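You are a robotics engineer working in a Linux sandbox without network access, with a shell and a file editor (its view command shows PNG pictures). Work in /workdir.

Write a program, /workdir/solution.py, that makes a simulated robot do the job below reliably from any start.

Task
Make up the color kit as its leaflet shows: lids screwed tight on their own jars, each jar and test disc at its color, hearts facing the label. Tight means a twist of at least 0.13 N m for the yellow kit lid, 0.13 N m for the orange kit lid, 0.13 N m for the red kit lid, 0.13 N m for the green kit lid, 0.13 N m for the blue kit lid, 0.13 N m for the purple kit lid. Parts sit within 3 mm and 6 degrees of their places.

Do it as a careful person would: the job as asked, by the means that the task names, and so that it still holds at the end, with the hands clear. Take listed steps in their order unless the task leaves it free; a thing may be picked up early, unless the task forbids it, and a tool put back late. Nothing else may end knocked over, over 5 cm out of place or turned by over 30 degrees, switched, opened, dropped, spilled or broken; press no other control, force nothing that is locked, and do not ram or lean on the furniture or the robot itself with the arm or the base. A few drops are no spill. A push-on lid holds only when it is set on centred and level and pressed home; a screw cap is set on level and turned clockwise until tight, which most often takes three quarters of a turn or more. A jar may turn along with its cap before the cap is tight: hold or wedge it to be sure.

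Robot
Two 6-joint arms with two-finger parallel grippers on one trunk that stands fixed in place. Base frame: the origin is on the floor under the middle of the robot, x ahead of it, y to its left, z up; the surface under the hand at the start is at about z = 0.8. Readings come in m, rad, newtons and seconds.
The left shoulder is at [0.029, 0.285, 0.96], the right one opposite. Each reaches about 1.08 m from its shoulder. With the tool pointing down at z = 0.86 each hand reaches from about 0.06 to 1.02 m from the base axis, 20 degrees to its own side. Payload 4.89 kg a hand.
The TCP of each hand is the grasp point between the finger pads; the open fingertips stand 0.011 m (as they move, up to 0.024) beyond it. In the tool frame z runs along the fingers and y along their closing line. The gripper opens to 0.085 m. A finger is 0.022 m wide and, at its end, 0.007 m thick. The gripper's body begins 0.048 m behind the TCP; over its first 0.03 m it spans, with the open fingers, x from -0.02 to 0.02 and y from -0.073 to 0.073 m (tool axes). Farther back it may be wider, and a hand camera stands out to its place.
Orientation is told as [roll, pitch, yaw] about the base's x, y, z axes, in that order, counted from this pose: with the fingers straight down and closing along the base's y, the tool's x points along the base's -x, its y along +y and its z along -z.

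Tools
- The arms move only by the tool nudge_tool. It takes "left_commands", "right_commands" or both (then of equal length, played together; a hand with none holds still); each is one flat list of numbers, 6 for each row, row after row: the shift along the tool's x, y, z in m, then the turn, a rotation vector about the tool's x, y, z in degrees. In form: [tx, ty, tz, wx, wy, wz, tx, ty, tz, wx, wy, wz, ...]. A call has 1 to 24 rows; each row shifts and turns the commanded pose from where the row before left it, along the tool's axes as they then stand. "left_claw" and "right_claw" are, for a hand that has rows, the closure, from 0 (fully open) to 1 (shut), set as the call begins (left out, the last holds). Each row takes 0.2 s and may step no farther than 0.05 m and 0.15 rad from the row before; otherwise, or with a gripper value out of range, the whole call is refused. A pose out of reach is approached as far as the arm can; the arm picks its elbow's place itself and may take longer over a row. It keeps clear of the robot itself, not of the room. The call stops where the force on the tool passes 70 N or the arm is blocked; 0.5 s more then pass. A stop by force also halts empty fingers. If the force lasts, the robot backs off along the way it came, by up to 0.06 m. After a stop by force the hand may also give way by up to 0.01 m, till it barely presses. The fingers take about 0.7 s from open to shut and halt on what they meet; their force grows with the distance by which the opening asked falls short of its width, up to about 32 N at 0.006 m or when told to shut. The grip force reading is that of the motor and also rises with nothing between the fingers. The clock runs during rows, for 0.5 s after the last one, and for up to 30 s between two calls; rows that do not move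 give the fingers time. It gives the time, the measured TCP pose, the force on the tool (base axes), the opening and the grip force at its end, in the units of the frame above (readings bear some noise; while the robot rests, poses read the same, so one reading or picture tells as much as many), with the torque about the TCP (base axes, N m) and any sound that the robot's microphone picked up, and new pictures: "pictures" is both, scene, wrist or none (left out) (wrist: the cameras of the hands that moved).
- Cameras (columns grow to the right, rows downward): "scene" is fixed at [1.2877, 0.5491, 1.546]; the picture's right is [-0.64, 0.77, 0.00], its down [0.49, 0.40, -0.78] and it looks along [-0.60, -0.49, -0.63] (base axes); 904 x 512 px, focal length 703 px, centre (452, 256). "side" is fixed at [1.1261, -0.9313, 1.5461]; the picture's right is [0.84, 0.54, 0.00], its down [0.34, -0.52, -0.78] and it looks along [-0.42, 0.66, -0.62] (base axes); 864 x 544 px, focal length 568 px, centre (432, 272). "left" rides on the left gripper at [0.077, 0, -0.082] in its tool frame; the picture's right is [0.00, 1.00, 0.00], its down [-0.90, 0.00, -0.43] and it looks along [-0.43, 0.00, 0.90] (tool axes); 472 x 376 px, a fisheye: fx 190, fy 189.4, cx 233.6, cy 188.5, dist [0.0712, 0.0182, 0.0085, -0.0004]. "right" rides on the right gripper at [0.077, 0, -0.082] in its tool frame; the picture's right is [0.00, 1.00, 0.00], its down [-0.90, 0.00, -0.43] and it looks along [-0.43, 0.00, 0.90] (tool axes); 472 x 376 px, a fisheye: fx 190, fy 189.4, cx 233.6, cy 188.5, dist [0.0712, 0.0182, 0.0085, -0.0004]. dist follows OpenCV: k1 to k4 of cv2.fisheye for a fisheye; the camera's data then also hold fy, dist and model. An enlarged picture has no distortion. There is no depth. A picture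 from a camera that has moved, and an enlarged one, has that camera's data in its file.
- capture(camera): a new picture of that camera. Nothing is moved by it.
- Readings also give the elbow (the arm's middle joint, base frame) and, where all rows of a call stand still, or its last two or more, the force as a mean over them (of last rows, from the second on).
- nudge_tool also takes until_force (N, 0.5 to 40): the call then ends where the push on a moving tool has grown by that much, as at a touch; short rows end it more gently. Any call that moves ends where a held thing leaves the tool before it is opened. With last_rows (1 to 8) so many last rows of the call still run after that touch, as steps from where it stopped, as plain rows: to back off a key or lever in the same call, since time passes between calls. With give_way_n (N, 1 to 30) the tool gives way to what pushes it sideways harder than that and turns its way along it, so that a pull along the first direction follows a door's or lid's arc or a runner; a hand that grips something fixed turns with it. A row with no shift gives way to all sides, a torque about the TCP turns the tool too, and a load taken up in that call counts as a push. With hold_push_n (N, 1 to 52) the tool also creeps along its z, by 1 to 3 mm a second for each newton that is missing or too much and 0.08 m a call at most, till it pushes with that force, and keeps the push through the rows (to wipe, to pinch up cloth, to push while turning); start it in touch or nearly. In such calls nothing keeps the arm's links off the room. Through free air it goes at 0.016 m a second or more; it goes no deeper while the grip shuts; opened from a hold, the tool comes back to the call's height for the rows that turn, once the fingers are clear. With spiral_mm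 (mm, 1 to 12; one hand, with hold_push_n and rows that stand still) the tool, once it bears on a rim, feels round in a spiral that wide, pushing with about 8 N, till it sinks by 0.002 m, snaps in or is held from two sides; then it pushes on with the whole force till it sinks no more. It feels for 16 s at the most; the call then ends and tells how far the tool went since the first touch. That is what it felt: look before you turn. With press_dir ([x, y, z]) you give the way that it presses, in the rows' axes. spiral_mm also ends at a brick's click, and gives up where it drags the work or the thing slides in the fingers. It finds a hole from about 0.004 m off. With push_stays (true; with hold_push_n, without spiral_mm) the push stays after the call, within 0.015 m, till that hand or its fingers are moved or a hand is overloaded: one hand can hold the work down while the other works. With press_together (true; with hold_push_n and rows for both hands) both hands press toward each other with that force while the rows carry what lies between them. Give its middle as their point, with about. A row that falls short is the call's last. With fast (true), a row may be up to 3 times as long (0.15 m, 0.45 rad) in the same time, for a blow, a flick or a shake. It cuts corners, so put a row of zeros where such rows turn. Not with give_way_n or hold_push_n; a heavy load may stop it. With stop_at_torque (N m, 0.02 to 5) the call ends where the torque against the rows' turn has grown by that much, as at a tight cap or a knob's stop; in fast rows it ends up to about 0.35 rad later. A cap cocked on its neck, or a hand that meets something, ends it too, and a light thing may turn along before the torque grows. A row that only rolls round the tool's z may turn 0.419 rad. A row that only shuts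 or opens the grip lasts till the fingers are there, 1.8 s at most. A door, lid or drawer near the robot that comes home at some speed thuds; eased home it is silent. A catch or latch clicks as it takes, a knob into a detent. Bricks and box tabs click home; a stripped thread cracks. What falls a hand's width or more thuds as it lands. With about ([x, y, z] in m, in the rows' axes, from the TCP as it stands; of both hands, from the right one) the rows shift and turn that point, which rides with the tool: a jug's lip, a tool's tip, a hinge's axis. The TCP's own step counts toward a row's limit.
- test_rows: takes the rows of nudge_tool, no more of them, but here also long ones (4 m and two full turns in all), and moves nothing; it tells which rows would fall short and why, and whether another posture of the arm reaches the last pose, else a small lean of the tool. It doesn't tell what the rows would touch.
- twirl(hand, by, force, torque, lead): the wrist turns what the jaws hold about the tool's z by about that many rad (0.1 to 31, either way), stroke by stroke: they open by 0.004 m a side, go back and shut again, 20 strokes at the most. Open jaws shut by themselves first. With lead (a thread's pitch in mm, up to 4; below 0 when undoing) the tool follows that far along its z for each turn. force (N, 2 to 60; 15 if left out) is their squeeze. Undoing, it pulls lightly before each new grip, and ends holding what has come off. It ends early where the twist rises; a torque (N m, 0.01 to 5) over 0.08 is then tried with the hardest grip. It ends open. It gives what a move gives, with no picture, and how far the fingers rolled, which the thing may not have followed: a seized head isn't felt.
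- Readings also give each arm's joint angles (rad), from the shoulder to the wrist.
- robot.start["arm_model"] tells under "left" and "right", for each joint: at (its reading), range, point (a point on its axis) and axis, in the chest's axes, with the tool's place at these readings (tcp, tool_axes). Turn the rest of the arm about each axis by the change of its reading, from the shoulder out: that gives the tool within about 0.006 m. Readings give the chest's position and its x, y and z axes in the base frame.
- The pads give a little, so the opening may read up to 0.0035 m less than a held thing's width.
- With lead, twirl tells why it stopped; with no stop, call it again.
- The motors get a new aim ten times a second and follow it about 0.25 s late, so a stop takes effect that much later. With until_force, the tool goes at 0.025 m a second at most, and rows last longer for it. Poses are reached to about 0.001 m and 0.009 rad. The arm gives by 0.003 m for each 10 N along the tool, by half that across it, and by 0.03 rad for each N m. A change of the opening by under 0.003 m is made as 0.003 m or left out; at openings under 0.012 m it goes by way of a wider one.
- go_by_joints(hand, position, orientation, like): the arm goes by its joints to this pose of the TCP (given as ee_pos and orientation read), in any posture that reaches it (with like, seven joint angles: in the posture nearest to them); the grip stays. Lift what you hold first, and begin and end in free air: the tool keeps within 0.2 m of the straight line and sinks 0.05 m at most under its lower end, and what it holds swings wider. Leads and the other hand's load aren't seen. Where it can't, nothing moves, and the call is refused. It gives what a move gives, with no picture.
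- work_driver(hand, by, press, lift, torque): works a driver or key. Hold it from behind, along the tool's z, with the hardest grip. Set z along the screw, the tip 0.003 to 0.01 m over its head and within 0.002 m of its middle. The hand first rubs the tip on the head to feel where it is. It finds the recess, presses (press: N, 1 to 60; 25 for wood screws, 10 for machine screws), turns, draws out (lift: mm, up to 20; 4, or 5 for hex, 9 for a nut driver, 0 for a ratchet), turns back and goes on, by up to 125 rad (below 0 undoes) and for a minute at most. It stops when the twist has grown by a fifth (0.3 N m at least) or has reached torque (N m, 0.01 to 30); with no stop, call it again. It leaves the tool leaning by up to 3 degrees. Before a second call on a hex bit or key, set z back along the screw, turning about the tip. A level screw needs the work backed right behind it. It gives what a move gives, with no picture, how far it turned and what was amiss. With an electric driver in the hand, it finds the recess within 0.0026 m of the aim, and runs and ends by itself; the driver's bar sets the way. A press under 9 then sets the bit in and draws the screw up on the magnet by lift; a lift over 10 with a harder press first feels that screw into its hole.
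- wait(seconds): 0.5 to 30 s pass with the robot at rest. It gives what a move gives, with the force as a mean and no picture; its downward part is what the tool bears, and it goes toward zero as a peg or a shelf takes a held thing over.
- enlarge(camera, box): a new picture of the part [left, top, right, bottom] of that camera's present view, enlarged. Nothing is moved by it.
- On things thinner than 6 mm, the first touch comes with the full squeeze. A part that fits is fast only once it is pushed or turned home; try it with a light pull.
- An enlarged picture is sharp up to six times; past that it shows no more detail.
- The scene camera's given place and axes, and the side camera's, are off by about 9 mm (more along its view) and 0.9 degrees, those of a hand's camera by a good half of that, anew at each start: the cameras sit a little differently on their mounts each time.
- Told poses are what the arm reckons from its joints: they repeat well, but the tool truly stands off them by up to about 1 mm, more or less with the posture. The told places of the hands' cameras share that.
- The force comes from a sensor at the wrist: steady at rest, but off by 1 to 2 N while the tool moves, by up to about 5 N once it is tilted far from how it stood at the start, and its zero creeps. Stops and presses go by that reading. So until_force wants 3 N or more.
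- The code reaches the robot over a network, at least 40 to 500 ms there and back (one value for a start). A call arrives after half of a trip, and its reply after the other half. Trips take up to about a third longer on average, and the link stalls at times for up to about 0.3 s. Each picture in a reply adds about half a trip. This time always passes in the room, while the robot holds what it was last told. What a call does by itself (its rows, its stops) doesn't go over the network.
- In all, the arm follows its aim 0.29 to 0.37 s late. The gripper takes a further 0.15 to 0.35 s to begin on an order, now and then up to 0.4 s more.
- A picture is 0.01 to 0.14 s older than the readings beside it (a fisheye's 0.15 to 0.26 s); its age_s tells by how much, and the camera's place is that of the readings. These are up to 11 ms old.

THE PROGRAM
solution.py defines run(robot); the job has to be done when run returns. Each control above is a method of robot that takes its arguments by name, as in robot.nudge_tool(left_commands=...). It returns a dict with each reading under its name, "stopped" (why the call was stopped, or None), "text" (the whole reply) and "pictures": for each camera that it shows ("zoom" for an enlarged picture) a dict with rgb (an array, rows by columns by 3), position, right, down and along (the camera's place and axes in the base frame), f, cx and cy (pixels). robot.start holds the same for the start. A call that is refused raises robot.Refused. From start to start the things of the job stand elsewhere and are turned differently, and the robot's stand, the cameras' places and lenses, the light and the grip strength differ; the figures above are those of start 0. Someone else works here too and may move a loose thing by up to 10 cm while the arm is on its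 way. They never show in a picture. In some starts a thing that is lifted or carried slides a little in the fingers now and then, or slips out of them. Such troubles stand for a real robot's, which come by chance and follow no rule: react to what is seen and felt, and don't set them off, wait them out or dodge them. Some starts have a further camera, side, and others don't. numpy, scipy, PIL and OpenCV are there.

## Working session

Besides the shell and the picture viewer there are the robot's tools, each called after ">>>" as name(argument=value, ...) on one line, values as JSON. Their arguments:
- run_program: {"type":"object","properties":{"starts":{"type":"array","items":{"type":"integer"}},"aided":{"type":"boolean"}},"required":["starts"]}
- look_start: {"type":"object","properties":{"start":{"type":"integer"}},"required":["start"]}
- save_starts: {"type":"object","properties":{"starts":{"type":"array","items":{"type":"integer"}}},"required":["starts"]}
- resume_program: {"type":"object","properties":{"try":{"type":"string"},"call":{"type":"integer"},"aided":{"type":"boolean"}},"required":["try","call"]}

Start 0 reads:
clock: 0.0
left_ee_pos: [0.5328, 0.1743, 1.1186]
left_orientation: [0.0, 0.0, 0.0]
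left_force: [0.0, 0.0, 0.0]
left_torque: [0.0, 0.0, 0.0]
left_gripper_width: 0.0853
left_grip_force: 0.1
left_joint angles: [0.225, 0.058, 0.0, 1.574, 1.632, 1.571, 0.225]
left_elbow: [0.0821, 0.4079, 1.384]
right_ee_pos: [0.6597, -0.2793, 1.0787]
right_orientation: [0.004, 0.002, -0.002]
right_force: [0.0, 0.0, 0.0]
right_torque: [0.0, 0.0, 0.0]
right_gripper_width: 0.0853
right_grip_force: 0.0
right_joint angles: [0.009, 0.269, 0.0, 1.428, 1.693, 1.567, 0.01]
right_elbow: [0.173, -0.4119, 1.3701]
chest position: [0.0001, 0.0001, 0.96]
chest axes: [[1.0, 0.0, 0.0], [0.0, 1.0, 0.0], [0.0, 0.0, 1.0]]
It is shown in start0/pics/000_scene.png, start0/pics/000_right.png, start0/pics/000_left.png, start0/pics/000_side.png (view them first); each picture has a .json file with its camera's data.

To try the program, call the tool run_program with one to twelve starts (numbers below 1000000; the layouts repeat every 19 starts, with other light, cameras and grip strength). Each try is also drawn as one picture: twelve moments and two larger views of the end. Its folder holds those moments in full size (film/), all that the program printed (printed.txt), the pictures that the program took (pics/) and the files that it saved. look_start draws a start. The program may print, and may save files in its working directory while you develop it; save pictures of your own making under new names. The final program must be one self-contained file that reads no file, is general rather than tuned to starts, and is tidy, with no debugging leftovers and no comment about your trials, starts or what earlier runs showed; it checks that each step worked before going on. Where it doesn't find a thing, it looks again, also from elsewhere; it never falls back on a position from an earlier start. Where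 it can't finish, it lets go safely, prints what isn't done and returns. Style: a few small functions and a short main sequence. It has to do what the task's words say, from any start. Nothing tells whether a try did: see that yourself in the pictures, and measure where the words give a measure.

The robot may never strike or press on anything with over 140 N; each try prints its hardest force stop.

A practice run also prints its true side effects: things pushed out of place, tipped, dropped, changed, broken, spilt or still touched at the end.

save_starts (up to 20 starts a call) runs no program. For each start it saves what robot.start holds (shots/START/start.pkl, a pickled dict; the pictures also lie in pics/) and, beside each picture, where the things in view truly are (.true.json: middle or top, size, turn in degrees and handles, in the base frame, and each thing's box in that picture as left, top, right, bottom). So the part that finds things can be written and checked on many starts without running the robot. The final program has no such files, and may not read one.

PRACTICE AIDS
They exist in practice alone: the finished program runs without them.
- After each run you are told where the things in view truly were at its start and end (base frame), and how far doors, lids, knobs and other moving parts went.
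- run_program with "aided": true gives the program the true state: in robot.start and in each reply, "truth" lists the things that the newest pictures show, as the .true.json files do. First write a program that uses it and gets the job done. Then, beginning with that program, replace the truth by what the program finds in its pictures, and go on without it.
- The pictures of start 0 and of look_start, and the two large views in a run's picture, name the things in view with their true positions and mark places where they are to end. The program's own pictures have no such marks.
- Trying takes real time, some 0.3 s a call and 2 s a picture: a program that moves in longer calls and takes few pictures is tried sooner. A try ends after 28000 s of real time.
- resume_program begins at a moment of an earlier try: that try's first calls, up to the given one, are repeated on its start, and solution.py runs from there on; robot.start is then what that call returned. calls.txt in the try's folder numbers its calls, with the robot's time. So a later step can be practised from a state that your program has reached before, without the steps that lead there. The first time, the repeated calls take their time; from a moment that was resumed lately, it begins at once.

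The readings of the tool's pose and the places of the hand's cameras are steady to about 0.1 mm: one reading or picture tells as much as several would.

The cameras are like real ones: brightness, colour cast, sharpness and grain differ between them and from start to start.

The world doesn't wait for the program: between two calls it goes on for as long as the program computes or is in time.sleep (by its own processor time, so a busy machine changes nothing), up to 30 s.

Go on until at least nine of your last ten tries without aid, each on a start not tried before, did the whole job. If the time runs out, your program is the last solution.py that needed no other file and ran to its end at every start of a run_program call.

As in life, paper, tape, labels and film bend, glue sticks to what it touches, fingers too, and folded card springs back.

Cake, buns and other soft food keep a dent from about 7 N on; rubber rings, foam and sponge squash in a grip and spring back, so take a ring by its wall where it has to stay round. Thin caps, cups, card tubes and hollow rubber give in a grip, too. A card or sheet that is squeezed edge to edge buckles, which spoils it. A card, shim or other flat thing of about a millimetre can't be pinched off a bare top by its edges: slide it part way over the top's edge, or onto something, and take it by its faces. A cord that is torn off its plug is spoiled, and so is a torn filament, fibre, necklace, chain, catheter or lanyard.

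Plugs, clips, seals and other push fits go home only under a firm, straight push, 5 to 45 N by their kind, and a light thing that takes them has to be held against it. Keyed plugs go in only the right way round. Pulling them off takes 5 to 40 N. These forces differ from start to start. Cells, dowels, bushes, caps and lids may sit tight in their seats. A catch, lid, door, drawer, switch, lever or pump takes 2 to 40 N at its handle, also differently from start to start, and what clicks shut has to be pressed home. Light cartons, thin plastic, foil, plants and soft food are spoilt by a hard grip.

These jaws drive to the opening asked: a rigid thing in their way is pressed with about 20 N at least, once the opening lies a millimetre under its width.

```bash
cd /workdir; ls -laR . | head -60; for f in start0/pics/*.json; do echo $f; cat $f; echo; done; nproc; free -g; python3 -c "import numpy, scipy, cv2, PIL; print(numpy.__version__, scipy.__version__, cv2.__version__, PIL.__version__)"; python3 --version
```

```text
.:
total 16
drwxr-xr-x  4 agent agent 4096 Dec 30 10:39 .
drwxr-xr-x 22 root  root  4096 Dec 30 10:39 ..
drwxr-xr-x  2 agent agent 4096 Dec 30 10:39 pics
drwxr-xr-x  3 agent agent 4096 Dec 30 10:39 start0

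./pics:
total 8
drwxr-xr-x 2 agent agent 4096 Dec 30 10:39 .
drwxr-xr-x 4 agent agent 4096 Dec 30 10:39 ..

./start0:
total 12
drwxr-xr-x 3 agent agent 4096 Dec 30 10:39 .
drwxr-xr-x 4 agent agent 4096 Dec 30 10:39 ..
drwxr-xr-x 2 agent agent 4096 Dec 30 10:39 pics

./start0/pics:
total 1988
drwxr-xr-x 2 agent agent   4096 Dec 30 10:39 .
drwxr-xr-x 3 agent agent   4096 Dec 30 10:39 ..
-rw-r--r-- 1 agent agent    265 Jan  1  1970 000_left.json
-rw-r--r-- 1 agent agent 275004 Jan  1  1970 000_left.png
-rw-r--r-- 1 agent agent    269 Jan  1  1970 000_right.json
-rw-r--r-- 1 agent agent 279345 Jan  1  1970 000_right.png
-rw-r--r-- 1 agent agent    197 Jan  1  1970 000_scene.json
-rw-r--r-- 1 agent agent 770916 Jan  1  1970 000_scene.png
-rw-r--r-- 1 agent agent    198 Jan  1  1970 000_side.json
-rw-r--r-- 1 agent agent 673888 Jan  1  1970 000_side.png
start0/pics/000_left.json
{"position": [0.4564, 0.1743, 1.201], "right": [-0.0002, 1.0, 0.001], "down": [0.9028, -0.0002, 0.43], "along": [0.43, 0.001, -0.9028], "f": 190.0, "cx": 233.6, "cy": 188.5, "fy": 189.4, "dist": [0.0712, 0.0182, 0.0085, -0.0004], "model": "fisheye", "age_s": 0.206}
start0/pics/000_right.json
{"position": [0.5838, -0.2799, 1.1599], "right": [0.0013, 1.0, 0.0039], "down": [0.904, -0.0029, 0.4276], "along": [0.4276, 0.003, -0.904], "f": 190.0, "cx": 233.6, "cy": 188.5, "fy": 189.4, "dist": [0.0712, 0.0182, 0.0085, -0.0004], "model": "fisheye", "age_s": 0.204}
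start0/pics/000_scene.json
{"position": [1.2877, 0.5491, 1.546], "right": [-0.6362, 0.7715, 0.0], "down": [0.4856, 0.4004, -0.7771], "along": [-0.5995, -0.4943, -0.6294], "f": 703.4, "cx": 452.0, "cy": 256.0, "age_s": 0.077}
start0/pics/000_side.json
{"position": [1.1261, -0.9313, 1.5461], "right": [0.8405, 0.5419, 0.0], "down": [0.3368, -0.5225, -0.7833], "along": [-0.4244, 0.6583, -0.6216], "f": 568.0, "cx": 432.0, "cy": 272.0, "age_s": 0.057}
2
               total        used        free      shared  buff/cache   available
Mem:               3           0           3           0           0           3
Swap:              0           0           0
2.3.5 1.16.1 4.12.0 12.3.0
Python 3.13.15
```

View /workdir/start0/pics/000_scene.png

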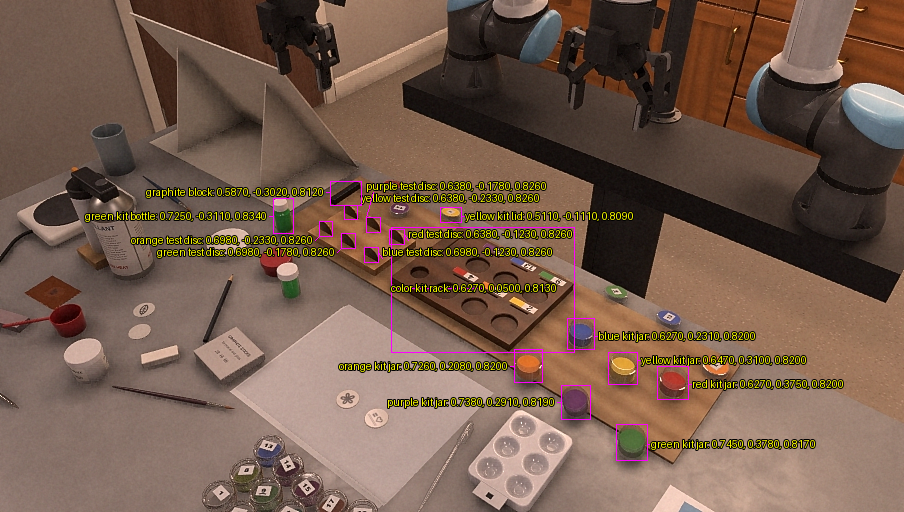

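View /workdir/start0/pics/000_side.png

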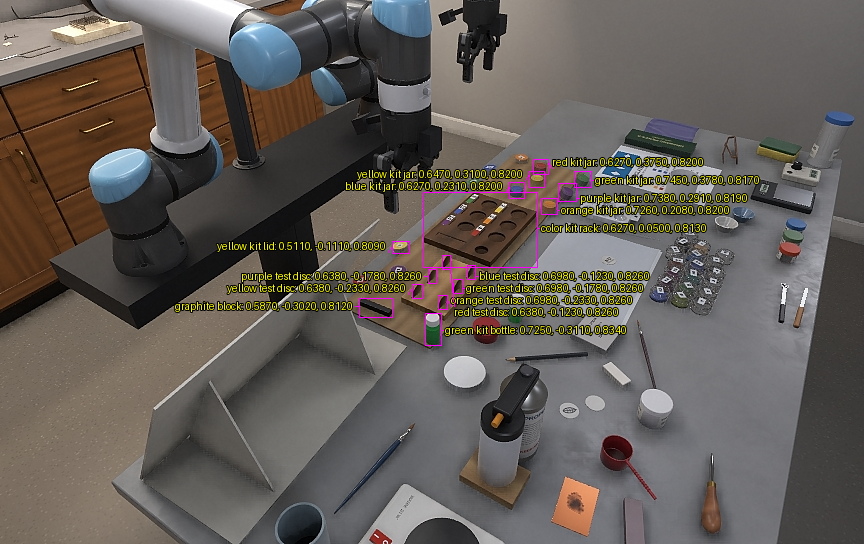

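View /workdir/start0/pics/000_left.png

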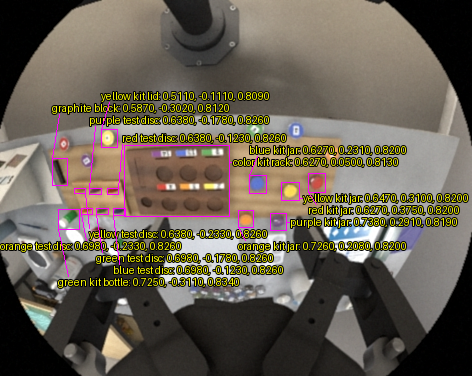

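View /workdir/start0/pics/000_right.png

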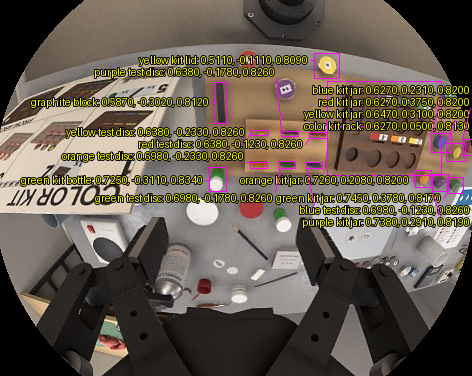

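>>> save_starts(starts=[0,1,2,3,4,5,6,7,8,9,10,11,12,13,14,15,16,17,18])

```text
shots/0: start.pkl, pics/000_scene.true.json, pics/000_right.true.json, pics/000_left.true.json, pics/000_side.true.json
shots/1: start.pkl, pics/000_scene.true.json, pics/000_right.true.json, pics/000_left.true.json, pics/000_side.true.json
shots/2: start.pkl, pics/000_scene.true.json, pics/000_right.true.json, pics/000_left.true.json, pics/000_side.true.json
shots/3: start.pkl, pics/000_scene.true.json, pics/000_right.true.json, pics/000_left.true.json, pics/000_side.true.json
shots/4: start.pkl, pics/000_scene.true.json, pics/000_right.true.json, pics/000_left.true.json, pics/000_side.true.json
shots/5: start.pkl, pics/000_scene.true.json, pics/000_right.true.json, pics/000_left.true.json, pics/000_side.true.json
shots/6: start.pkl, pics/000_scene.true.json, pics/000_right.true.json, pics/000_left.true.json, pics/000_side.true.json
shots/7: start.pkl, pics/000_scene.true.json, pics/000_right.true.json, pics/000_left.true.json, pics/000_side.true.json
shots/8: start.pkl, pics/000_scene.true.json, pics/000_right.true.json, pics/000_left.true.json, pics/000_side.true.json
shots/9: start.pkl, pics/000_scene.true.json, pics/000_right.true.json, pics/000_left.true.json, pics/000_side.true.json
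shots/10: start.pkl, pics/000_scene.true.json, pics/000_right.true.json, pics/000_left.true.json, pics/000_side.true.json
shots/11: start.pkl, pics/000_scene.true.json, pics/000_right.true.json, pics/000_left.true.json, pics/000_side.true.json
shots/12: start.pkl, pics/000_scene.true.json, pics/000_right.true.json, pics/000_left.true.json, pics/000_side.true.json
shots/13: start.pkl, pics/000_scene.true.json, pics/000_right.true.json, pics/000_left.true.json, pics/000_side.true.json
shots/14: start.pkl, pics/000_scene.true.json, pics/000_right.true.json, pics/000_left.true.json, pics/000_side.true.json
shots/15: start.pkl, pics/000_scene.true.json, pics/000_right.true.json, pics/000_left.true.json, pics/000_side.true.json
shots/16: start.pkl, pics/000_scene.true.json, pics/000_right.true.json, pics/000_left.true.json, pics/000_side.true.json
shots/17: start.pkl, pics/000_scene.true.json, pics/000_right.true.json, pics/000_left.true.json, pics/000_side.true.json
shots/18: start.pkl, pics/000_scene.true.json, pics/000_right.true.json, pics/000_left.true.json, pics/000_side.true.json
```

```bash
cd /workdir; ls -la shots/0 shots/0/pics; cat shots/0/pics/000_right.true.json | python3 -m json.tool | head -150; python3 -c "
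import pickle
s=pickle.load(open('shots/0/start.pkl','rb'))
for k,v in s.items():
    if k=='pictures':
        for c,p in v.items(): print(c,{kk:(vv.shape if hasattr(vv,'shape') else vv) for kk,vv in p.items()})
    else: print(k,repr(v))
"
```

```text
shots/0:
total 3792
drwxr-xr-x  3 agent agent    4096 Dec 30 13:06 .
drwxr-xr-x 21 agent agent    4096 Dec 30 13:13 ..
drwxr-xr-x  2 agent agent    4096 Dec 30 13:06 pics
-rw-r--r--  1 agent agent 3868636 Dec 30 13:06 start.pkl

shots/0/pics:
total 1960
drwxr-xr-x 2 agent agent   4096 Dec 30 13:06 .
drwxr-xr-x 3 agent agent   4096 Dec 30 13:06 ..
-rw-r--r-- 1 agent agent    265 Jan  1  1970 000_left.json
-rw-r--r-- 1 agent agent 255110 Jan  1  1970 000_left.png
-rw-r--r-- 1 agent agent   2795 Jan  1  1970 000_left.true.json
-rw-r--r-- 1 agent agent    269 Jan  1  1970 000_right.json
-rw-r--r-- 1 agent agent 259054 Jan  1  1970 000_right.png
-rw-r--r-- 1 agent agent   2830 Jan  1  1970 000_right.true.json
-rw-r--r-- 1 agent agent    197 Jan  1  1970 000_scene.json
-rw-r--r-- 1 agent agent 777227 Jan  1  1970 000_scene.png
-rw-r--r-- 1 agent agent   2834 Jan  1  1970 000_scene.true.json
-rw-r--r-- 1 agent agent    198 Jan  1  1970 000_side.json
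-rw-r--r-- 1 agent agent 667595 Jan  1  1970 000_side.png
-rw-r--r-- 1 agent agent   2834 Jan  1  1970 000_side.true.json
{
    "time_s": 0.0,
    "things": [
        {
            "name": "color kit rack",
            "centre": [
                0.627,
                0.05,
                0.813
            ],
            "size": [
                0.232,
                0.17,
                0.015
            ],
            "yaw": -90.0,
            "tilt": 0,
            "foot_top_z": [
                0.806,
                0.821
            ],
            "box": [
                327,
                81,
                441,
                175
            ]
        },
        {
            "name": "yellow kit jar",
            "centre": [
                0.647,
                0.31,
                0.82
            ],
            "size": [
                0.037,
                0.037,
                0.028
            ],
            "yaw": 30.0,
            "tilt": 0,
            "foot_top_z": [
                0.806,
                0.834
            ],
            "box": [
                446,
                143,
                465,
                161
            ]
        },
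        {
            "name": "yellow test disc",
            "centre": [
                0.638,
                -0.233,
                0.826
            ],
            "size": [
                0.032,
                0.002,
                0.032
            ],
            "yaw": -90.0,
            "tilt": 3,
            "foot_top_z": [
                0.81,
                0.842
            ],
            "box": [
                251,
                130,
                268,
                135
            ]
        },
        {
            "name": "orange kit jar",
            "centre": [
                0.726,
                0.208,
                0.82
            ],
            "size": [
                0.037,
                0.037,
                0.028
            ],
            "yaw": 29.0,
            "tilt": 0,
            "foot_top_z": [
                0.806,
                0.834
            ],
            "box": [
                415,
                170,
                431,
                187
            ]
        },
        {
            "name": "orange test disc",
            "centre": [
                0.698,
                -0.233,
                0.826
            ],
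            "size": [
                0.032,
                0.002,
                0.032
            ],
            "yaw": -90.0,
            "tilt": 3,
            "foot_top_z": [
                0.81,
                0.842
            ],
            "box": [
                250,
                162,
                267,
                168
            ]
        },
        {
            "name": "red kit jar",
            "centre": [
                0.627,
                0.375,
                0.82
            ],
            "size": [
                0.037,
                0.037,
                0.028
            ],
            "yaw": -90.0,
            "tilt": 0,
            "foot_top_z": [
                0.806,
                0.834
            ],
            "box": [
                462,
                139,
                478,
stopped None
text 'clock: 0.0\nleft_ee_pos: [0.5328, 0.1743, 1.1186]\nleft_orientation: [0.0, 0.0, 0.0]\nleft_force: [0.0, 0.0, 0.0]\nleft_torque: [0.0, 0.0, 0.0]\nleft_gripper_width: 0.0853\nleft_grip_force: 0.1\nleft_joint angles: [0.225, 0.058, 0.0, 1.574, 1.632, 1.571, 0.225]\nleft_elbow: [0.0821, 0.4079, 1.384]\nright_ee_pos: [0.6597, -0.2793, 1.0787]\nright_orientation: [0.004, 0.002, -0.002]\nright_force: [0.0, 0.0, 0.0]\nright_torque: [0.0, 0.0, 0.0]\nright_gripper_width: 0.0853\nright_grip_force: 0.0\nright_joint angles: [0.009, 0.269, 0.0, 1.428, 1.693, 1.567, 0.01]\nright_elbow: [0.173, -0.4119, 1.3701]\nchest position: [0.0001, 0.0001, 0.96]\nchest axes: [[1.0, 0.0, 0.0], [0.0, 1.0, 0.0], [0.0, 0.0, 1.0]]'
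clock 0.0
left_ee_pos [0.5328, 0.1743, 1.1186]
left_orientation [0.0, 0.0, 0.0]
left_force [0.0, 0.0, 0.0]
left_torque [0.0, 0.0, 0.0]
left_gripper_width 0.0853
left_grip_force 0.1
left_joint angles [0.225, 0.058, 0.0, 1.574, 1.632, 1.571, 0.225]
left_elbow [0.0821, 0.4079, 1.384]
right_ee_pos [0.6597, -0.2793, 1.0787]
right_orientation [0.004, 0.002, -0.002]
right_force [0.0, 0.0, 0.0]
right_torque [0.0, 0.0, 0.0]
right_gripper_width 0.0853
right_grip_force 0.0
right_joint angles [0.009, 0.269, 0.0, 1.428, 1.693, 1.567, 0.01]
right_elbow [0.173, -0.4119, 1.3701]
chest position [0.0001, 0.0001, 0.96]
chest axes [[1.0, 0.0, 0.0], [0.0, 1.0, 0.0], [0.0, 0.0, 1.0]]
scene {'position': (3,), 'right': (3,), 'down': (3,), 'along': (3,), 'f': 703.4, 'cx': 452.0, 'cy': 256.0, 'age_s': 0.077, 'rgb': (512, 904, 3)}
right {'position': (3,), 'right': (3,), 'down': (3,), 'along': (3,), 'f': 190.0, 'cx': 233.6, 'cy': 188.5, 'fy': 189.4, 'dist': (4,), 'model': 'fisheye', 'age_s': 0.204, 'rgb': (376, 472, 3)}
left {'position': (3,), 'right': (3,), 'down': (3,), 'along': (3,), 'f': 190.0, 'cx': 233.6, 'cy': 188.5, 'fy': 189.4, 'dist': (4,), 'model': 'fisheye', 'age_s': 0.206, 'rgb': (376, 472, 3)}
side {'position': (3,), 'right': (3,), 'down': (3,), 'along': (3,), 'f': 568.0, 'cx': 432.0, 'cy': 272.0, 'age_s': 0.057, 'rgb': (544, 864, 3)}
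arm_model {'left': {'at': [0.22515, 0.05725, 0.0, 1.57394, 1.63153, 1.57115, 0.22515], 'range': [[-2.96706, 2.96706], [-1.65806, 1.95477], [0.0, 0.0], [0.03491, 2.86234], [-1.15192, 4.76475], [-2.96706, 2.96706], [-3.05433, 3.05433]], 'point': [[0.06, 0.42, 0.0], [0.0292, 0.2855, 0.0], [0.0292, 0.2855, 0.0], [0.0822, 0.4077, 0.4243], [0.4636, 0.3204, 0.4006], [0.4352, 0.1966, 0.4006], [0.5327, 0.1743, 0.3007]], 'axis': [[0.0, 0.0, -1.0], [0.2233, 0.9747, 0.0], [0.0, 0.0, 0.0], [0.2233, 0.9747, 0.0], [-0.2233, -0.9747, 0.0], [0.9748, -0.2233, 0.0003], [-0.0004, -0.0002, 1.0]], 'slides': [False, False, False, False, False, False, False], 'tcp': [0.5328, 0.1743, 0.1586], 'tool_axes': [[-1.0, 0.0001, -0.0004], [0.0001, 1.0, 0.0002], [0.0004, 0.0002, -1.0]]}, 'right': {'at': [0.00942, 0.26826, 0.0, 1.4275, 1.69349, 1.56765, 0.01117], 'range': [[-2.96706, 2.96706], [-1.65806, 1.95477], [0.0, 0.0], [0.03491, 2.86234], [-1.15192, 4.76475], [-2.96706, 2.96706], [-3.05433, 3.05433]], 'point': [[0.06, -0.42, 0.0], [0.0587, -0.282, 0.0], [0.0587, -0.282, 0.0], [0.1726, -0.4119, 0.4098], [0.5615, -0.4082, 0.3609], [0.5603, -0.2812, 0.3609], [0.6601, -0.28, 0.2607]], 'axis': [[0.0, 0.0, 1.0], [-0.0095, 1.0, 0.0], [0.0, 0.0, 0.0], [-0.0095, 1.0, 0.0], [0.0095, -1.0, 0.0], [-1.0, -0.0095, 0.0023], [-0.0023, 0.0031, -1.0]], 'slides': [False, False, False, False, False, False, False], 'tcp': [0.6597, -0.2795, 0.1186], 'tool_axes': [[-1.0, 0.0017, 0.0023], [0.0017, 1.0, 0.0031], [-0.0023, 0.0031, -1.0]]}}
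```

```bash
cd /workdir; cat > /tmp/tt.py <<'E'
import json,glob,sys
for s in range(19):
    th={}
    for f in glob.glob(f'shots/{s}/pics/*.true.json'):
        d=json.load(open(f))
        for t in d['things']: th[t['name']]=t
        ks=[k for k in d if k not in('things','time_s')]
    print('START',s,ks, [x.split('_')[-1] for x in glob.glob(f'shots/{s}/pics/*.png')])
    if s in (0,1,2):
      for n in sorted(th):
        t=th[n]; print('  ',n,{k:v for k,v in t.items() if k not in('name','box')})
E
python3 /tmp/tt.py
```

```text
START 0 [] ['scene.png', 'left.png', 'right.png', 'side.png']
   blue kit jar {'centre': [0.627, 0.231, 0.82], 'size': [0.037, 0.037, 0.028], 'yaw': -90.0, 'tilt': 0, 'foot_top_z': [0.806, 0.834]}
   blue test disc {'centre': [0.698, -0.123, 0.826], 'size': [0.032, 0.002, 0.032], 'yaw': -90.0, 'tilt': 3, 'foot_top_z': [0.81, 0.842]}
   color kit rack {'centre': [0.627, 0.05, 0.813], 'size': [0.232, 0.17, 0.015], 'yaw': -90.0, 'tilt': 0, 'foot_top_z': [0.806, 0.821]}
   graphite block {'centre': [0.587, -0.302, 0.812], 'size': [0.012, 0.07, 0.012], 'yaw': -87.0, 'tilt': 0, 'foot_top_z': [0.806, 0.818]}
   green kit bottle {'centre': [0.725, -0.311, 0.834], 'size': [0.028, 0.028, 0.057], 'yaw': -45.0, 'tilt': 0, 'foot_top_z': [0.806, 0.863]}
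   green kit jar {'centre': [0.745, 0.378, 0.817], 'size': [0.037, 0.037, 0.028], 'yaw': -7.0, 'tilt': 12, 'foot_top_z': [0.799, 0.835]}
   green test disc {'centre': [0.698, -0.178, 0.826], 'size': [0.032, 0.002, 0.032], 'yaw': -90.0, 'tilt': 3, 'foot_top_z': [0.81, 0.842]}
   orange kit jar {'centre': [0.726, 0.208, 0.82], 'size': [0.037, 0.037, 0.028], 'yaw': 29.0, 'tilt': 0, 'foot_top_z': [0.806, 0.834]}
   orange test disc {'centre': [0.698, -0.233, 0.826], 'size': [0.032, 0.002, 0.032], 'yaw': -90.0, 'tilt': 3, 'foot_top_z': [0.81, 0.842]}
   purple kit jar {'centre': [0.738, 0.291, 0.819], 'size': [0.037, 0.037, 0.028], 'yaw': -59.0, 'tilt': 19, 'foot_top_z': [0.798, 0.84]}
   purple test disc {'centre': [0.638, -0.178, 0.826], 'size': [0.032, 0.002, 0.032], 'yaw': -90.0, 'tilt': 3, 'foot_top_z': [0.81, 0.842]}
   red kit jar {'centre': [0.627, 0.375, 0.82], 'size': [0.037, 0.037, 0.028], 'yaw': -90.0, 'tilt': 0, 'foot_top_z': [0.806, 0.834]}
   red test disc {'centre': [0.638, -0.123, 0.826], 'size': [0.032, 0.002, 0.032], 'yaw': -90.0, 'tilt': 3, 'foot_top_z': [0.81, 0.842]}
   yellow kit jar {'centre': [0.647, 0.31, 0.82], 'size': [0.037, 0.037, 0.028], 'yaw': 30.0, 'tilt': 0, 'foot_top_z': [0.806, 0.834]}
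   yellow kit lid {'centre': [0.511, -0.111, 0.809], 'size': [0.038, 0.038, 0.01], 'yaw': 4.0, 'tilt': 12, 'foot_top_z': [0.8, 0.818]}
   yellow test disc {'centre': [0.638, -0.233, 0.826], 'size': [0.032, 0.002, 0.032], 'yaw': -90.0, 'tilt': 3, 'foot_top_z': [0.81, 0.842]}
START 1 [] ['scene.png', 'left.png', 'right.png', 'side.png']
   blue kit jar {'centre': [0.597, 0.163, 0.82], 'size': [0.037, 0.037, 0.028], 'yaw': 139.0, 'tilt': 0, 'foot_top_z': [0.806, 0.834]}
   blue test disc {'centre': [0.696, -0.199, 0.826], 'size': [0.032, 0.002, 0.032], 'yaw': -92.0, 'tilt': 3, 'foot_top_z': [0.81, 0.842]}
   color kit rack {'centre': [0.631, -0.024, 0.813], 'size': [0.232, 0.17, 0.015], 'yaw': -92.0, 'tilt': 0, 'foot_top_z': [0.806, 0.821]}
   graphite block {'centre': [0.58, -0.374, 0.812], 'size': [0.012, 0.07, 0.012], 'yaw': -89.0, 'tilt': 0, 'foot_top_z': [0.806, 0.818]}
   green kit bottle {'centre': [0.68, -0.373, 0.834], 'size': [0.028, 0.028, 0.057], 'yaw': -92.0, 'tilt': 0, 'foot_top_z': [0.806, 0.863]}
   green kit jar {'centre': [0.75, 0.279, 0.819], 'size': [0.037, 0.037, 0.028], 'yaw': 109.0, 'tilt': 20, 'foot_top_z': [0.798, 0.841]}
   green test disc {'centre': [0.695, -0.254, 0.826], 'size': [0.032, 0.002, 0.032], 'yaw': -92.0, 'tilt': 3, 'foot_top_z': [0.81, 0.842]}
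   orange kit jar {'centre': [0.704, 0.155, 0.82], 'size': [0.037, 0.037, 0.028], 'yaw': -92.0, 'tilt': 0, 'foot_top_z': [0.806, 0.834]}
   orange test disc {'centre': [0.693, -0.309, 0.826], 'size': [0.032, 0.002, 0.032], 'yaw': -92.0, 'tilt': 3, 'foot_top_z': [0.81, 0.842]}
   purple kit jar {'centre': [0.706, 0.227, 0.82], 'size': [0.037, 0.037, 0.028], 'yaw': -92.0, 'tilt': 0, 'foot_top_z': [0.806, 0.834]}
   purple test disc {'centre': [0.635, -0.252, 0.826], 'size': [0.032, 0.002, 0.032], 'yaw': -92.0, 'tilt': 3, 'foot_top_z': [0.81, 0.842]}
   red kit jar {'centre': [0.692, 0.311, 0.82], 'size': [0.037, 0.037, 0.028], 'yaw': -126.0, 'tilt': 0, 'foot_top_z': [0.806, 0.834]}
   red test disc {'centre': [0.636, -0.197, 0.826], 'size': [0.032, 0.002, 0.032], 'yaw': -92.0, 'tilt': 3, 'foot_top_z': [0.81, 0.842]}
   yellow kit jar {'centre': [0.638, 0.229, 0.82], 'size': [0.037, 0.037, 0.028], 'yaw': -92.0, 'tilt': 0, 'foot_top_z': [0.806, 0.834]}
   yellow kit lid {'centre': [0.545, -0.177, 0.811], 'size': [0.038, 0.038, 0.01], 'yaw': 163.0, 'tilt': 0, 'foot_top_z': [0.806, 0.816]}
   yellow test disc {'centre': [0.633, -0.307, 0.826], 'size': [0.032, 0.002, 0.032], 'yaw': -92.0, 'tilt': 3, 'foot_top_z': [0.81, 0.842]}
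START 2 [] ['scene.png', 'left.png', 'right.png', 'side.png']
   blue kit jar {'centre': [0.58, 0.234, 0.82], 'size': [0.037, 0.037, 0.028], 'yaw': -89.0, 'tilt': 0, 'foot_top_z': [0.806, 0.834]}
   blue test disc {'centre': [0.659, -0.118, 0.826], 'size': [0.032, 0.002, 0.032], 'yaw': -89.0, 'tilt': 3, 'foot_top_z': [0.81, 0.842]}
   color kit rack {'centre': [0.584, 0.053, 0.813], 'size': [0.232, 0.17, 0.015], 'yaw': -89.0, 'tilt': 0, 'foot_top_z': [0.806, 0.821]}
   graphite block {'centre': [0.552, -0.3, 0.812], 'size': [0.012, 0.07, 0.012], 'yaw': -86.0, 'tilt': 0, 'foot_top_z': [0.806, 0.818]}
   green kit bottle {'centre': [0.686, -0.299, 0.834], 'size': [0.028, 0.028, 0.057], 'yaw': -42.0, 'tilt': 0, 'foot_top_z': [0.806, 0.863]}
   green kit jar {'centre': [0.669, 0.434, 0.82], 'size': [0.037, 0.037, 0.028], 'yaw': 94.0, 'tilt': 0, 'foot_top_z': [0.806, 0.834]}
   green test disc {'centre': [0.66, -0.173, 0.826], 'size': [0.032, 0.002, 0.032], 'yaw': -89.0, 'tilt': 3, 'foot_top_z': [0.81, 0.842]}
   orange kit jar {'centre': [0.648, 0.235, 0.82], 'size': [0.037, 0.037, 0.028], 'yaw': -89.0, 'tilt': 0, 'foot_top_z': [0.806, 0.834]}
   orange test disc {'centre': [0.662, -0.228, 0.826], 'size': [0.032, 0.002, 0.032], 'yaw': -89.0, 'tilt': 3, 'foot_top_z': [0.81, 0.842]}
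   purple kit jar {'centre': [0.646, 0.307, 0.82], 'size': [0.037, 0.037, 0.028], 'yaw': -89.0, 'tilt': 0, 'foot_top_z': [0.806, 0.834]}
   purple test disc {'centre': [0.6, -0.175, 0.826], 'size': [0.032, 0.002, 0.032], 'yaw': -89.0, 'tilt': 3, 'foot_top_z': [0.81, 0.842]}
   red kit jar {'centre': [0.6, 0.395, 0.82], 'size': [0.037, 0.037, 0.028], 'yaw': -112.0, 'tilt': 0, 'foot_top_z': [0.806, 0.834]}
   red test disc {'centre': [0.599, -0.12, 0.826], 'size': [0.032, 0.002, 0.032], 'yaw': -89.0, 'tilt': 3, 'foot_top_z': [0.81, 0.842]}
   yellow kit jar {'centre': [0.578, 0.306, 0.82], 'size': [0.037, 0.037, 0.028], 'yaw': -89.0, 'tilt': 0, 'foot_top_z': [0.806, 0.834]}
   yellow kit lid {'centre': [0.522, -0.119, 0.811], 'size': [0.038, 0.038, 0.01], 'yaw': -112.0, 'tilt': 0, 'foot_top_z': [0.806, 0.816]}
   yellow test disc {'centre': [0.602, -0.23, 0.826], 'size': [0.032, 0.002, 0.032], 'yaw': -89.0, 'tilt': 3, 'foot_top_z': [0.81, 0.842]}
START 3 [] ['scene.png', 'left.png', 'right.png', 'side.png']
START 4 [] ['scene.png', 'left.png', 'right.png', 'side.png']
START 5 [] ['scene.png', 'left.png', 'right.png', 'side.png']
START 6 [] ['scene.png', 'left.png', 'right.png', 'side.png']
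START 7 [] ['scene.png', 'left.png', 'right.png', 'side.png']
START 8 [] ['scene.png', 'left.png', 'right.png', 'side.png']
START 9 [] ['scene.png', 'left.png', 'right.png', 'side.png']
START 10 [] ['scene.png', 'left.png', 'right.png', 'side.png']
START 11 [] ['scene.png', 'left.png', 'right.png', 'side.png']
START 12 [] ['scene.png', 'left.png', 'right.png', 'side.png']
START 13 [] ['scene.png', 'left.png', 'right.png', 'side.png']
START 14 [] ['scene.png', 'left.png', 'right.png', 'side.png']
START 15 [] ['scene.png', 'left.png', 'right.png', 'side.png']
START 16 [] ['scene.png', 'left.png', 'right.png', 'side.png']
START 17 [] ['scene.png', 'left.png', 'right.png', 'side.png']
START 18 [] ['scene.png', 'left.png', 'right.png', 'side.png']
```

View /workdir/shots/0/pics/000_scene.png

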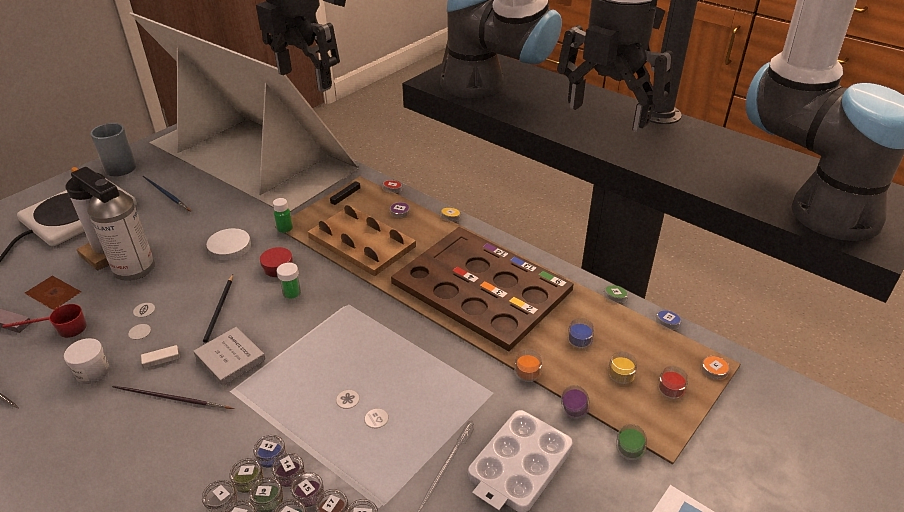

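```bash
cd /workdir; mkdir -p v; cat > /tmp/m.py <<'E'
import cv2,numpy as np
for k,rng in enumerate([range(1,7),range(7,13),range(13,19)]):
    ims=[]
    for s in rng:
        im=cv2.imread(f'shots/{s}/pics/000_scene.png')
        im=cv2.resize(im,(904,512)); cv2.putText(im,str(s),(10,30),0,1,(0,255,255),2); ims.append(im)
    cv2.imwrite(f'v/m{k}.png',np.vstack([np.hstack(ims[i:i+2]) for i in (0,2,4)]))
E
python3 /tmp/m.py
cat > /tmp/tt.py <<'E'
import json,glob,sys,pickle
for s in range(19):
    th={}
    for f in glob.glob(f'shots/{s}/pics/*.true.json'):
        d=json.load(open(f))
        for t in d['things']: th[t['name']]=t
    r=th['color kit rack']
    st=pickle.load(open(f'shots/{s}/start.pkl','rb'))
    print(s,'rack',r['centre'],r['yaw'],r['size'],'tilted',[(n.split()[0]+n.split()[-1],t['tilt']) for n,t in th.items() if t['tilt']>3], len(th))
    print('    ',st['left_ee_pos'],st['right_ee_pos'],st['chest position'],{c:(p['rgb'].shape[:2],p['f']) for c,p in st['pictures'].items()}, st['pictures']['scene']['position'])
E
python3 /tmp/tt.py
```

```text
0 rack [0.627, 0.05, 0.813] -90.0 [0.232, 0.17, 0.015] tilted [('greenjar', 12), ('purplejar', 19), ('yellowlid', 12)] 16
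     [0.5328, 0.1743, 1.1186] [0.6597, -0.2793, 1.0787] [0.0001, 0.0001, 0.96] {'scene': ((512, 904), 703.4), 'right': ((376, 472), 190.0), 'left': ((376, 472), 190.0), 'side': ((544, 864), 568.0)} [1.2877 0.5491 1.546 ]
1 rack [0.631, -0.024, 0.813] -92.0 [0.232, 0.17, 0.015] tilted [('greenjar', 20)] 16
     [0.5998, 0.1741, 1.1227] [0.6228, -0.4044, 1.0927] [0.0002, 0.0001, 0.9599] {'scene': ((512, 904), 656.2), 'right': ((376, 472), 190.0), 'left': ((376, 472), 190.0), 'side': ((544, 864), 747.3)} [ 1.3427 -0.892   1.5335]
2 rack [0.584, 0.053, 0.813] -89.0 [0.232, 0.17, 0.015] tilted [] 16
     [0.6305, 0.2318, 1.0525] [0.5995, -0.2216, 1.0535] [-0.0002, 0.0, 0.96] {'scene': ((512, 904), 703.4), 'right': ((376, 472), 190.0), 'left': ((376, 472), 190.0), 'side': ((544, 864), 636.1)} [1.376  0.8604 1.7389]
3 rack [0.581, -0.034, 0.813] -91.0 [0.232, 0.17, 0.015] tilted [('redjar', 11)] 16
     [0.5429, 0.1396, 1.1341] [0.5114, -0.3652, 1.083] [0.0001, -0.0001, 0.96] {'scene': ((512, 904), 703.4), 'right': ((376, 472), 190.0), 'left': ((376, 472), 190.0), 'side': ((544, 864), 536.0)} [-0.1465 -0.8836  1.5288]
4 rack [0.499, 0.054, 0.813] -86.0 [0.232, 0.17, 0.015] tilted [] 16
     [0.5129, 0.2272, 1.0996] [0.507, -0.2396, 1.1481] [0.0001, -0.0001, 0.9601] {'scene': ((512, 904), 613.8), 'right': ((376, 472), 190.0), 'left': ((376, 472), 190.0), 'side': ((544, 864), 724.9)} [ 1.0128 -0.6227  1.8184]
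5 rack [0.546, 0.003, 0.813] -90.0 [0.232, 0.17, 0.015] tilted [('greenjar', 15)] 16
     [0.5279, 0.1884, 1.1359] [0.4814, -0.2863, 1.1219] [-0.0001, 0.0001, 0.96] {'scene': ((512, 904), 703.4), 'right': ((376, 472), 190.0), 'left': ((376, 472), 190.0), 'side': ((544, 864), 548.3)} [ 1.2207 -0.9108  1.5245]
6 rack [0.527, -0.05, 0.813] -90.0 [0.232, 0.17, 0.015] tilted [('orangejar', 20), ('yellowlid', 11)] 16
     [0.4739, 0.0267, 1.1133] [0.5692, -0.3851, 1.0497] [-0.0, -0.0, 0.96] {'scene': ((512, 904), 657.4), 'right': ((376, 472), 190.0), 'left': ((376, 472), 190.0), 'side': ((544, 864), 747.3)} [ 1.2677 -0.8361  1.5955]
7 rack [0.617, -0.055, 0.813] 176.0 [0.232, 0.17, 0.015] tilted [('redjar', 13), ('greenjar', 19)] 16
     [0.5503, 0.1071, 1.0681] [0.4526, -0.3837, 1.0869] [-0.0001, -0.0001, 0.9599] {'scene': ((512, 904), 492.2), 'right': ((376, 472), 190.0), 'left': ((376, 472), 190.0), 'side': ((544, 864), 747.3)} [ 1.0939 -0.9469  1.6761]
8 rack [0.683, 0.003, 0.813] -90.0 [0.232, 0.17, 0.015] tilted [] 16
     [0.5484, 0.1132, 1.1387] [0.5065, -0.2406, 1.1341] [-0.0, 0.0, 0.9599] {'scene': ((512, 904), 703.4), 'right': ((376, 472), 190.0), 'left': ((376, 472), 190.0), 'side': ((544, 864), 747.3)} [-0.1891 -0.8326  1.9425]
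9 rack [0.577, -0.05, 0.813] -90.0 [0.232, 0.17, 0.015] tilted [('greenjar', 13)] 16
     [0.5455, 0.129, 1.1188] [0.4793, -0.29, 1.1313] [0.0, -0.0, 0.9599] {'scene': ((512, 904), 546.0), 'right': ((376, 472), 190.0), 'left': ((376, 472), 190.0), 'side': ((544, 864), 610.4)} [ 1.0958 -0.7668  1.7782]
10 rack [0.571, 0.056, 0.813] -89.0 [0.232, 0.17, 0.015] tilted [('orangejar', 20), ('greenbottle', 90)] 16
     [0.6317, 0.1628, 1.0621] [0.6668, -0.2665, 1.0779] [0.0001, 0.0001, 0.96] {'scene': ((512, 904), 703.4), 'right': ((376, 472), 190.0), 'left': ((376, 472), 190.0), 'side': ((544, 864), 637.3)} [ 1.4094 -0.9015  1.9384]
11 rack [0.624, -0.048, 0.813] -90.0 [0.232, 0.17, 0.015] tilted [('redjar', 12), ('purplejar', 19)] 16
     [0.5418, 0.1438, 1.135] [0.5275, -0.4325, 1.0488] [-0.0, 0.0001, 0.9599] {'scene': ((512, 904), 548.5), 'right': ((376, 472), 190.0), 'left': ((376, 472), 190.0), 'side': ((544, 864), 631.5)} [1.0174 0.5225 1.5497]
12 rack [0.677, 0.1, 0.813] -90.0 [0.232, 0.17, 0.015] tilted [('greenjar', 15)] 16
     [0.5511, 0.2275, 1.1475] [0.5789, -0.2363, 1.0958] [-0.0001, -0.0, 0.9599] {'scene': ((512, 904), 658.6), 'right': ((376, 472), 190.0), 'left': ((376, 472), 190.0), 'side': ((544, 864), 747.3)} [ 0.214  -0.8797  1.553 ]
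13 rack [0.546, -0.033, 0.813] -98.0 [0.232, 0.17, 0.015] tilted [('purplejar', 20)] 16
     [0.5573, 0.0583, 1.0628] [0.4887, -0.3468, 1.101] [-0.0001, 0.0001, 0.96] {'scene': ((512, 904), 535.1), 'right': ((376, 472), 190.0), 'left': ((376, 472), 190.0), 'side': ((544, 864), 572.5)} [ 0.0564 -0.9722  1.5984]
14 rack [0.526, 0.03, 0.813] -176.0 [0.232, 0.17, 0.015] tilted [('redjar', 12)] 16
     [0.5532, 0.0898, 1.0519] [0.6692, -0.391, 1.0888] [-0.0001, 0.0001, 0.96] {'scene': ((512, 904), 703.4), 'right': ((376, 472), 190.0), 'left': ((376, 472), 190.0), 'side': ((544, 864), 685.9)} [1.1151 0.3137 1.6237]
15 rack [0.627, -0.05, 0.813] -90.0 [0.232, 0.17, 0.015] tilted [('orangejar', 18)] 16
     [0.4709, 0.0626, 1.1488] [0.612, -0.5159, 1.1113] [-0.0, 0.0001, 0.9599] {'scene': ((512, 904), 658.2), 'right': ((376, 472), 190.0), 'left': ((376, 472), 190.0), 'side': ((544, 864), 601.4)} [ 0.0873 -1.0234  1.5478]
16 rack [0.577, 0.0, 0.813] -90.0 [0.232, 0.17, 0.015] tilted [('greenjar', 13)] 16
     [0.611, 0.1975, 1.1121] [0.5088, -0.3701, 1.0621] [-0.0, 0.0001, 0.9601] {'scene': ((512, 904), 499.4), 'right': ((376, 472), 190.0), 'left': ((376, 472), 190.0), 'side': ((544, 864), 677.1)} [0.937  0.5088 1.6269]
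17 rack [0.527, 0.0, 0.813] -90.0 [0.232, 0.17, 0.015] tilted [('greenjar', 14)] 16
     [0.5426, 0.1403, 1.0997] [0.612, -0.4664, 1.0588] [-0.0001, -0.0001, 0.96] {'scene': ((512, 904), 584.9), 'right': ((376, 472), 190.0), 'left': ((376, 472), 190.0), 'side': ((544, 864), 644.9)} [0.9348 0.54   1.5935]
18 rack [0.674, -0.034, 0.813] -90.0 [0.232, 0.17, 0.015] tilted [] 16
     [0.556, 0.0703, 1.0903] [0.5111, -0.4073, 1.1352] [-0.0, 0.0, 0.9601] {'scene': ((512, 904), 703.4), 'right': ((376, 472), 190.0), 'left': ((376, 472), 190.0), 'side': ((544, 864), 713.8)} [ 1.107  -0.8492  1.5858]
```

View /workdir/v/m0.png

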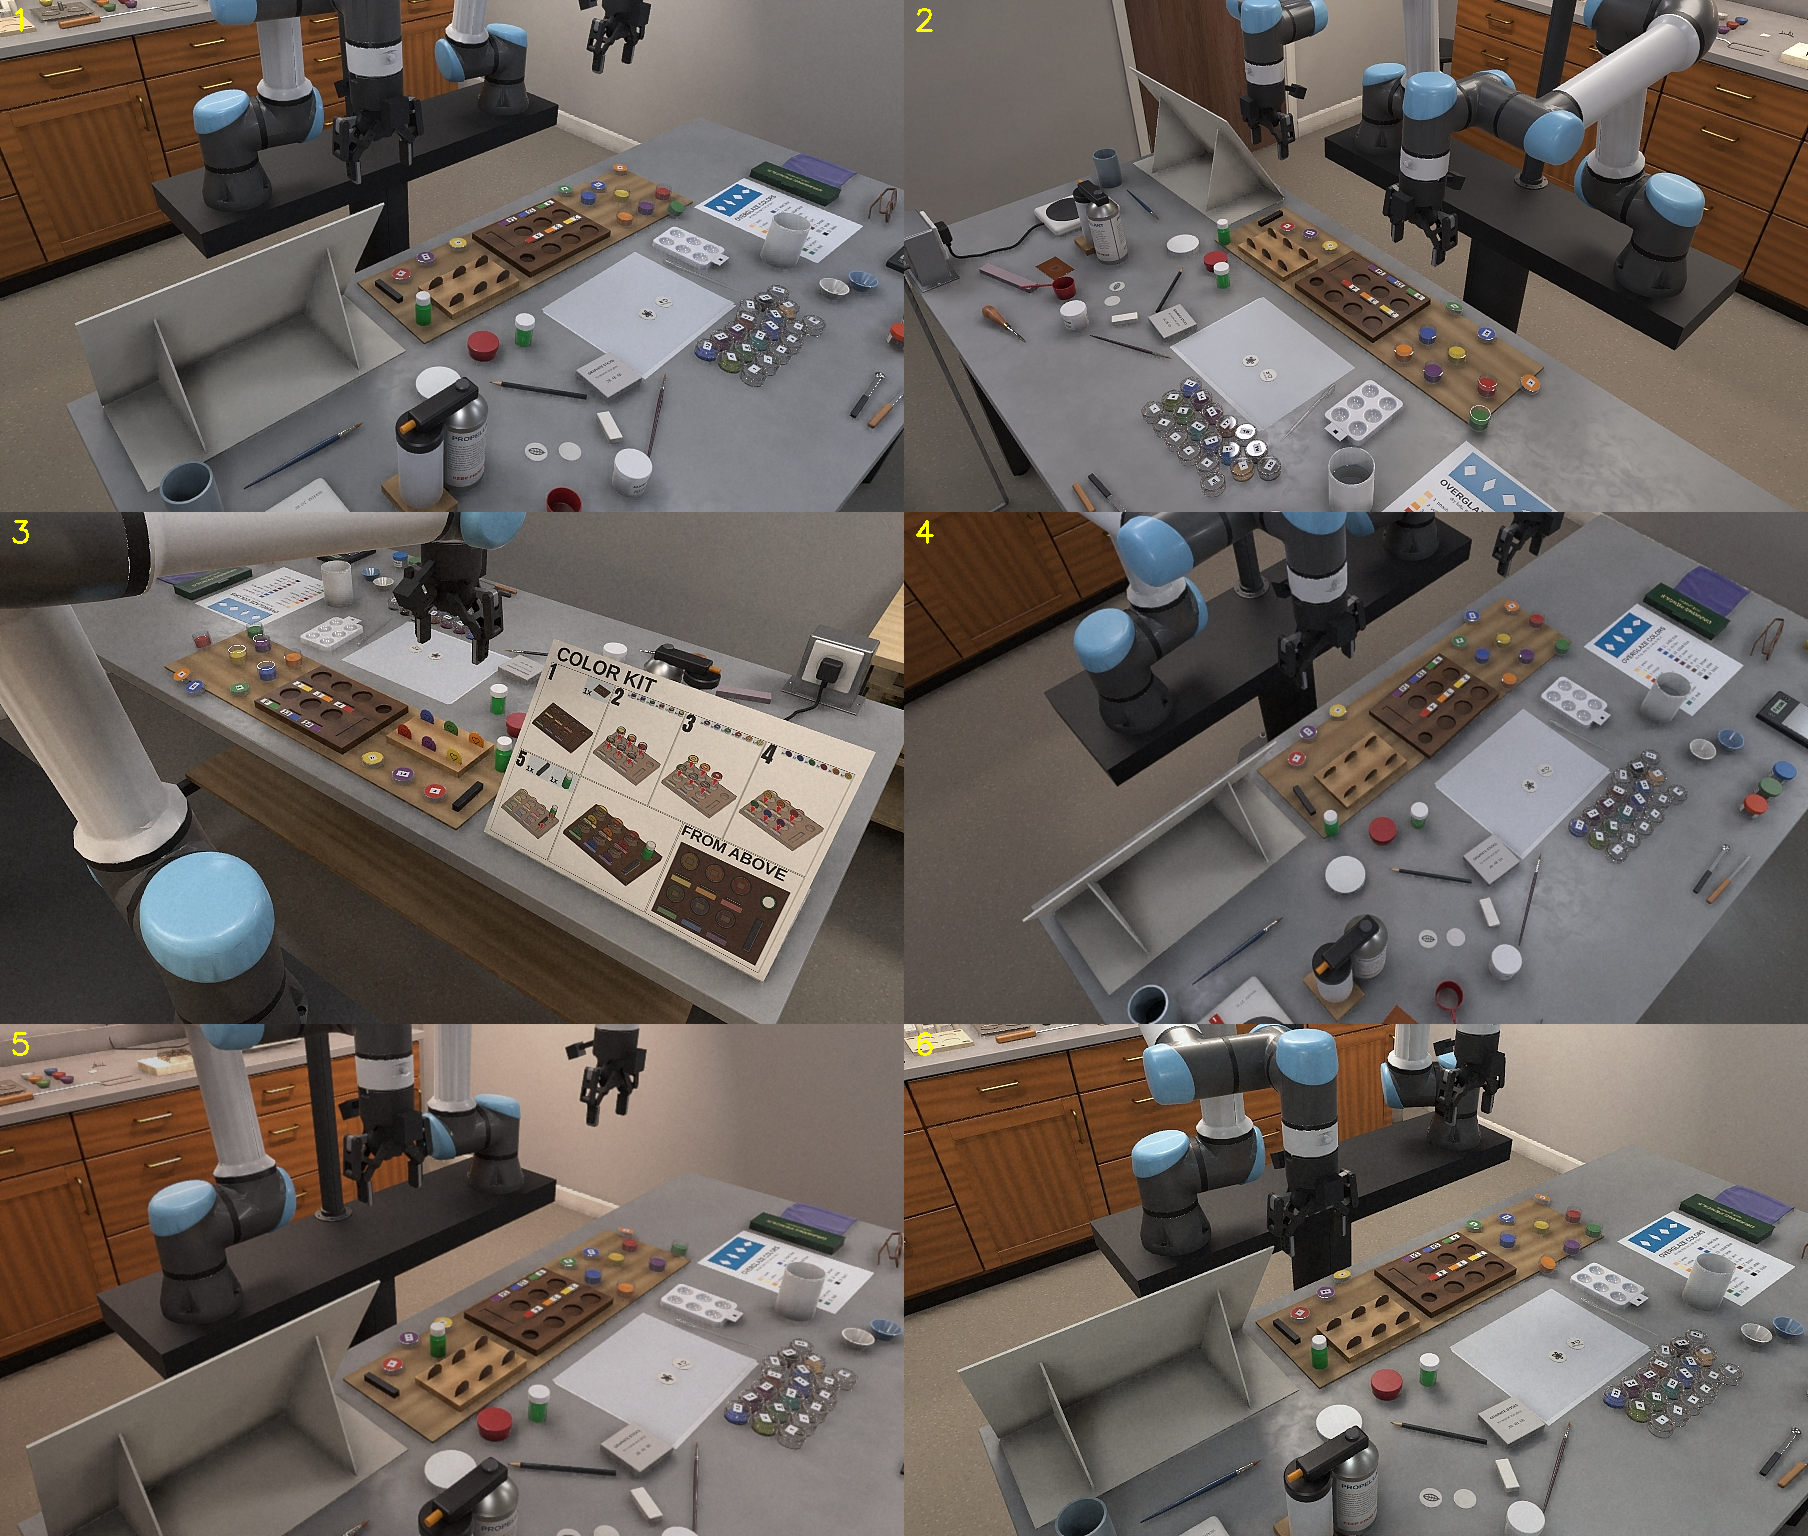

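```bash
cd /workdir; cat > solution.py <<'E'
import numpy as np, cv2, time
def sv(n,p): cv2.imwrite(n+'.png',p['rgb'][:,:,::-1])
def run(robot):
    for i,b in enumerate([[480,125,880,470],[510,150,700,300],[650,190,880,350],[480,230,690,400],[630,300,820,470],[160,110,320,220],[240,130,420,260],[370,160,530,320]]):
        t=time.time()
        r=robot.enlarge(camera='scene',box=b)
        p=r['pictures']['zoom']
        print(r['text'],{k:(v.shape if k=='rgb' else v) for k,v in p.items()},time.time()-t)
        sv(f'z{i}',p)
E
cat > /tmp/m.py <<'E'
import cv2,numpy as np
ims=[]
for s in (7,10,13,14):
    im=cv2.imread(f'shots/{s}/pics/000_scene.png')
    cv2.putText(im,str(s),(10,30),0,1,(0,255,255),2); ims.append(im)
cv2.imwrite(f'v/m1.png',np.vstack([np.hstack(ims[i:i+2]) for i in (0,2)]))
E
python3 /tmp/m.py
```

```text
(no output)
```

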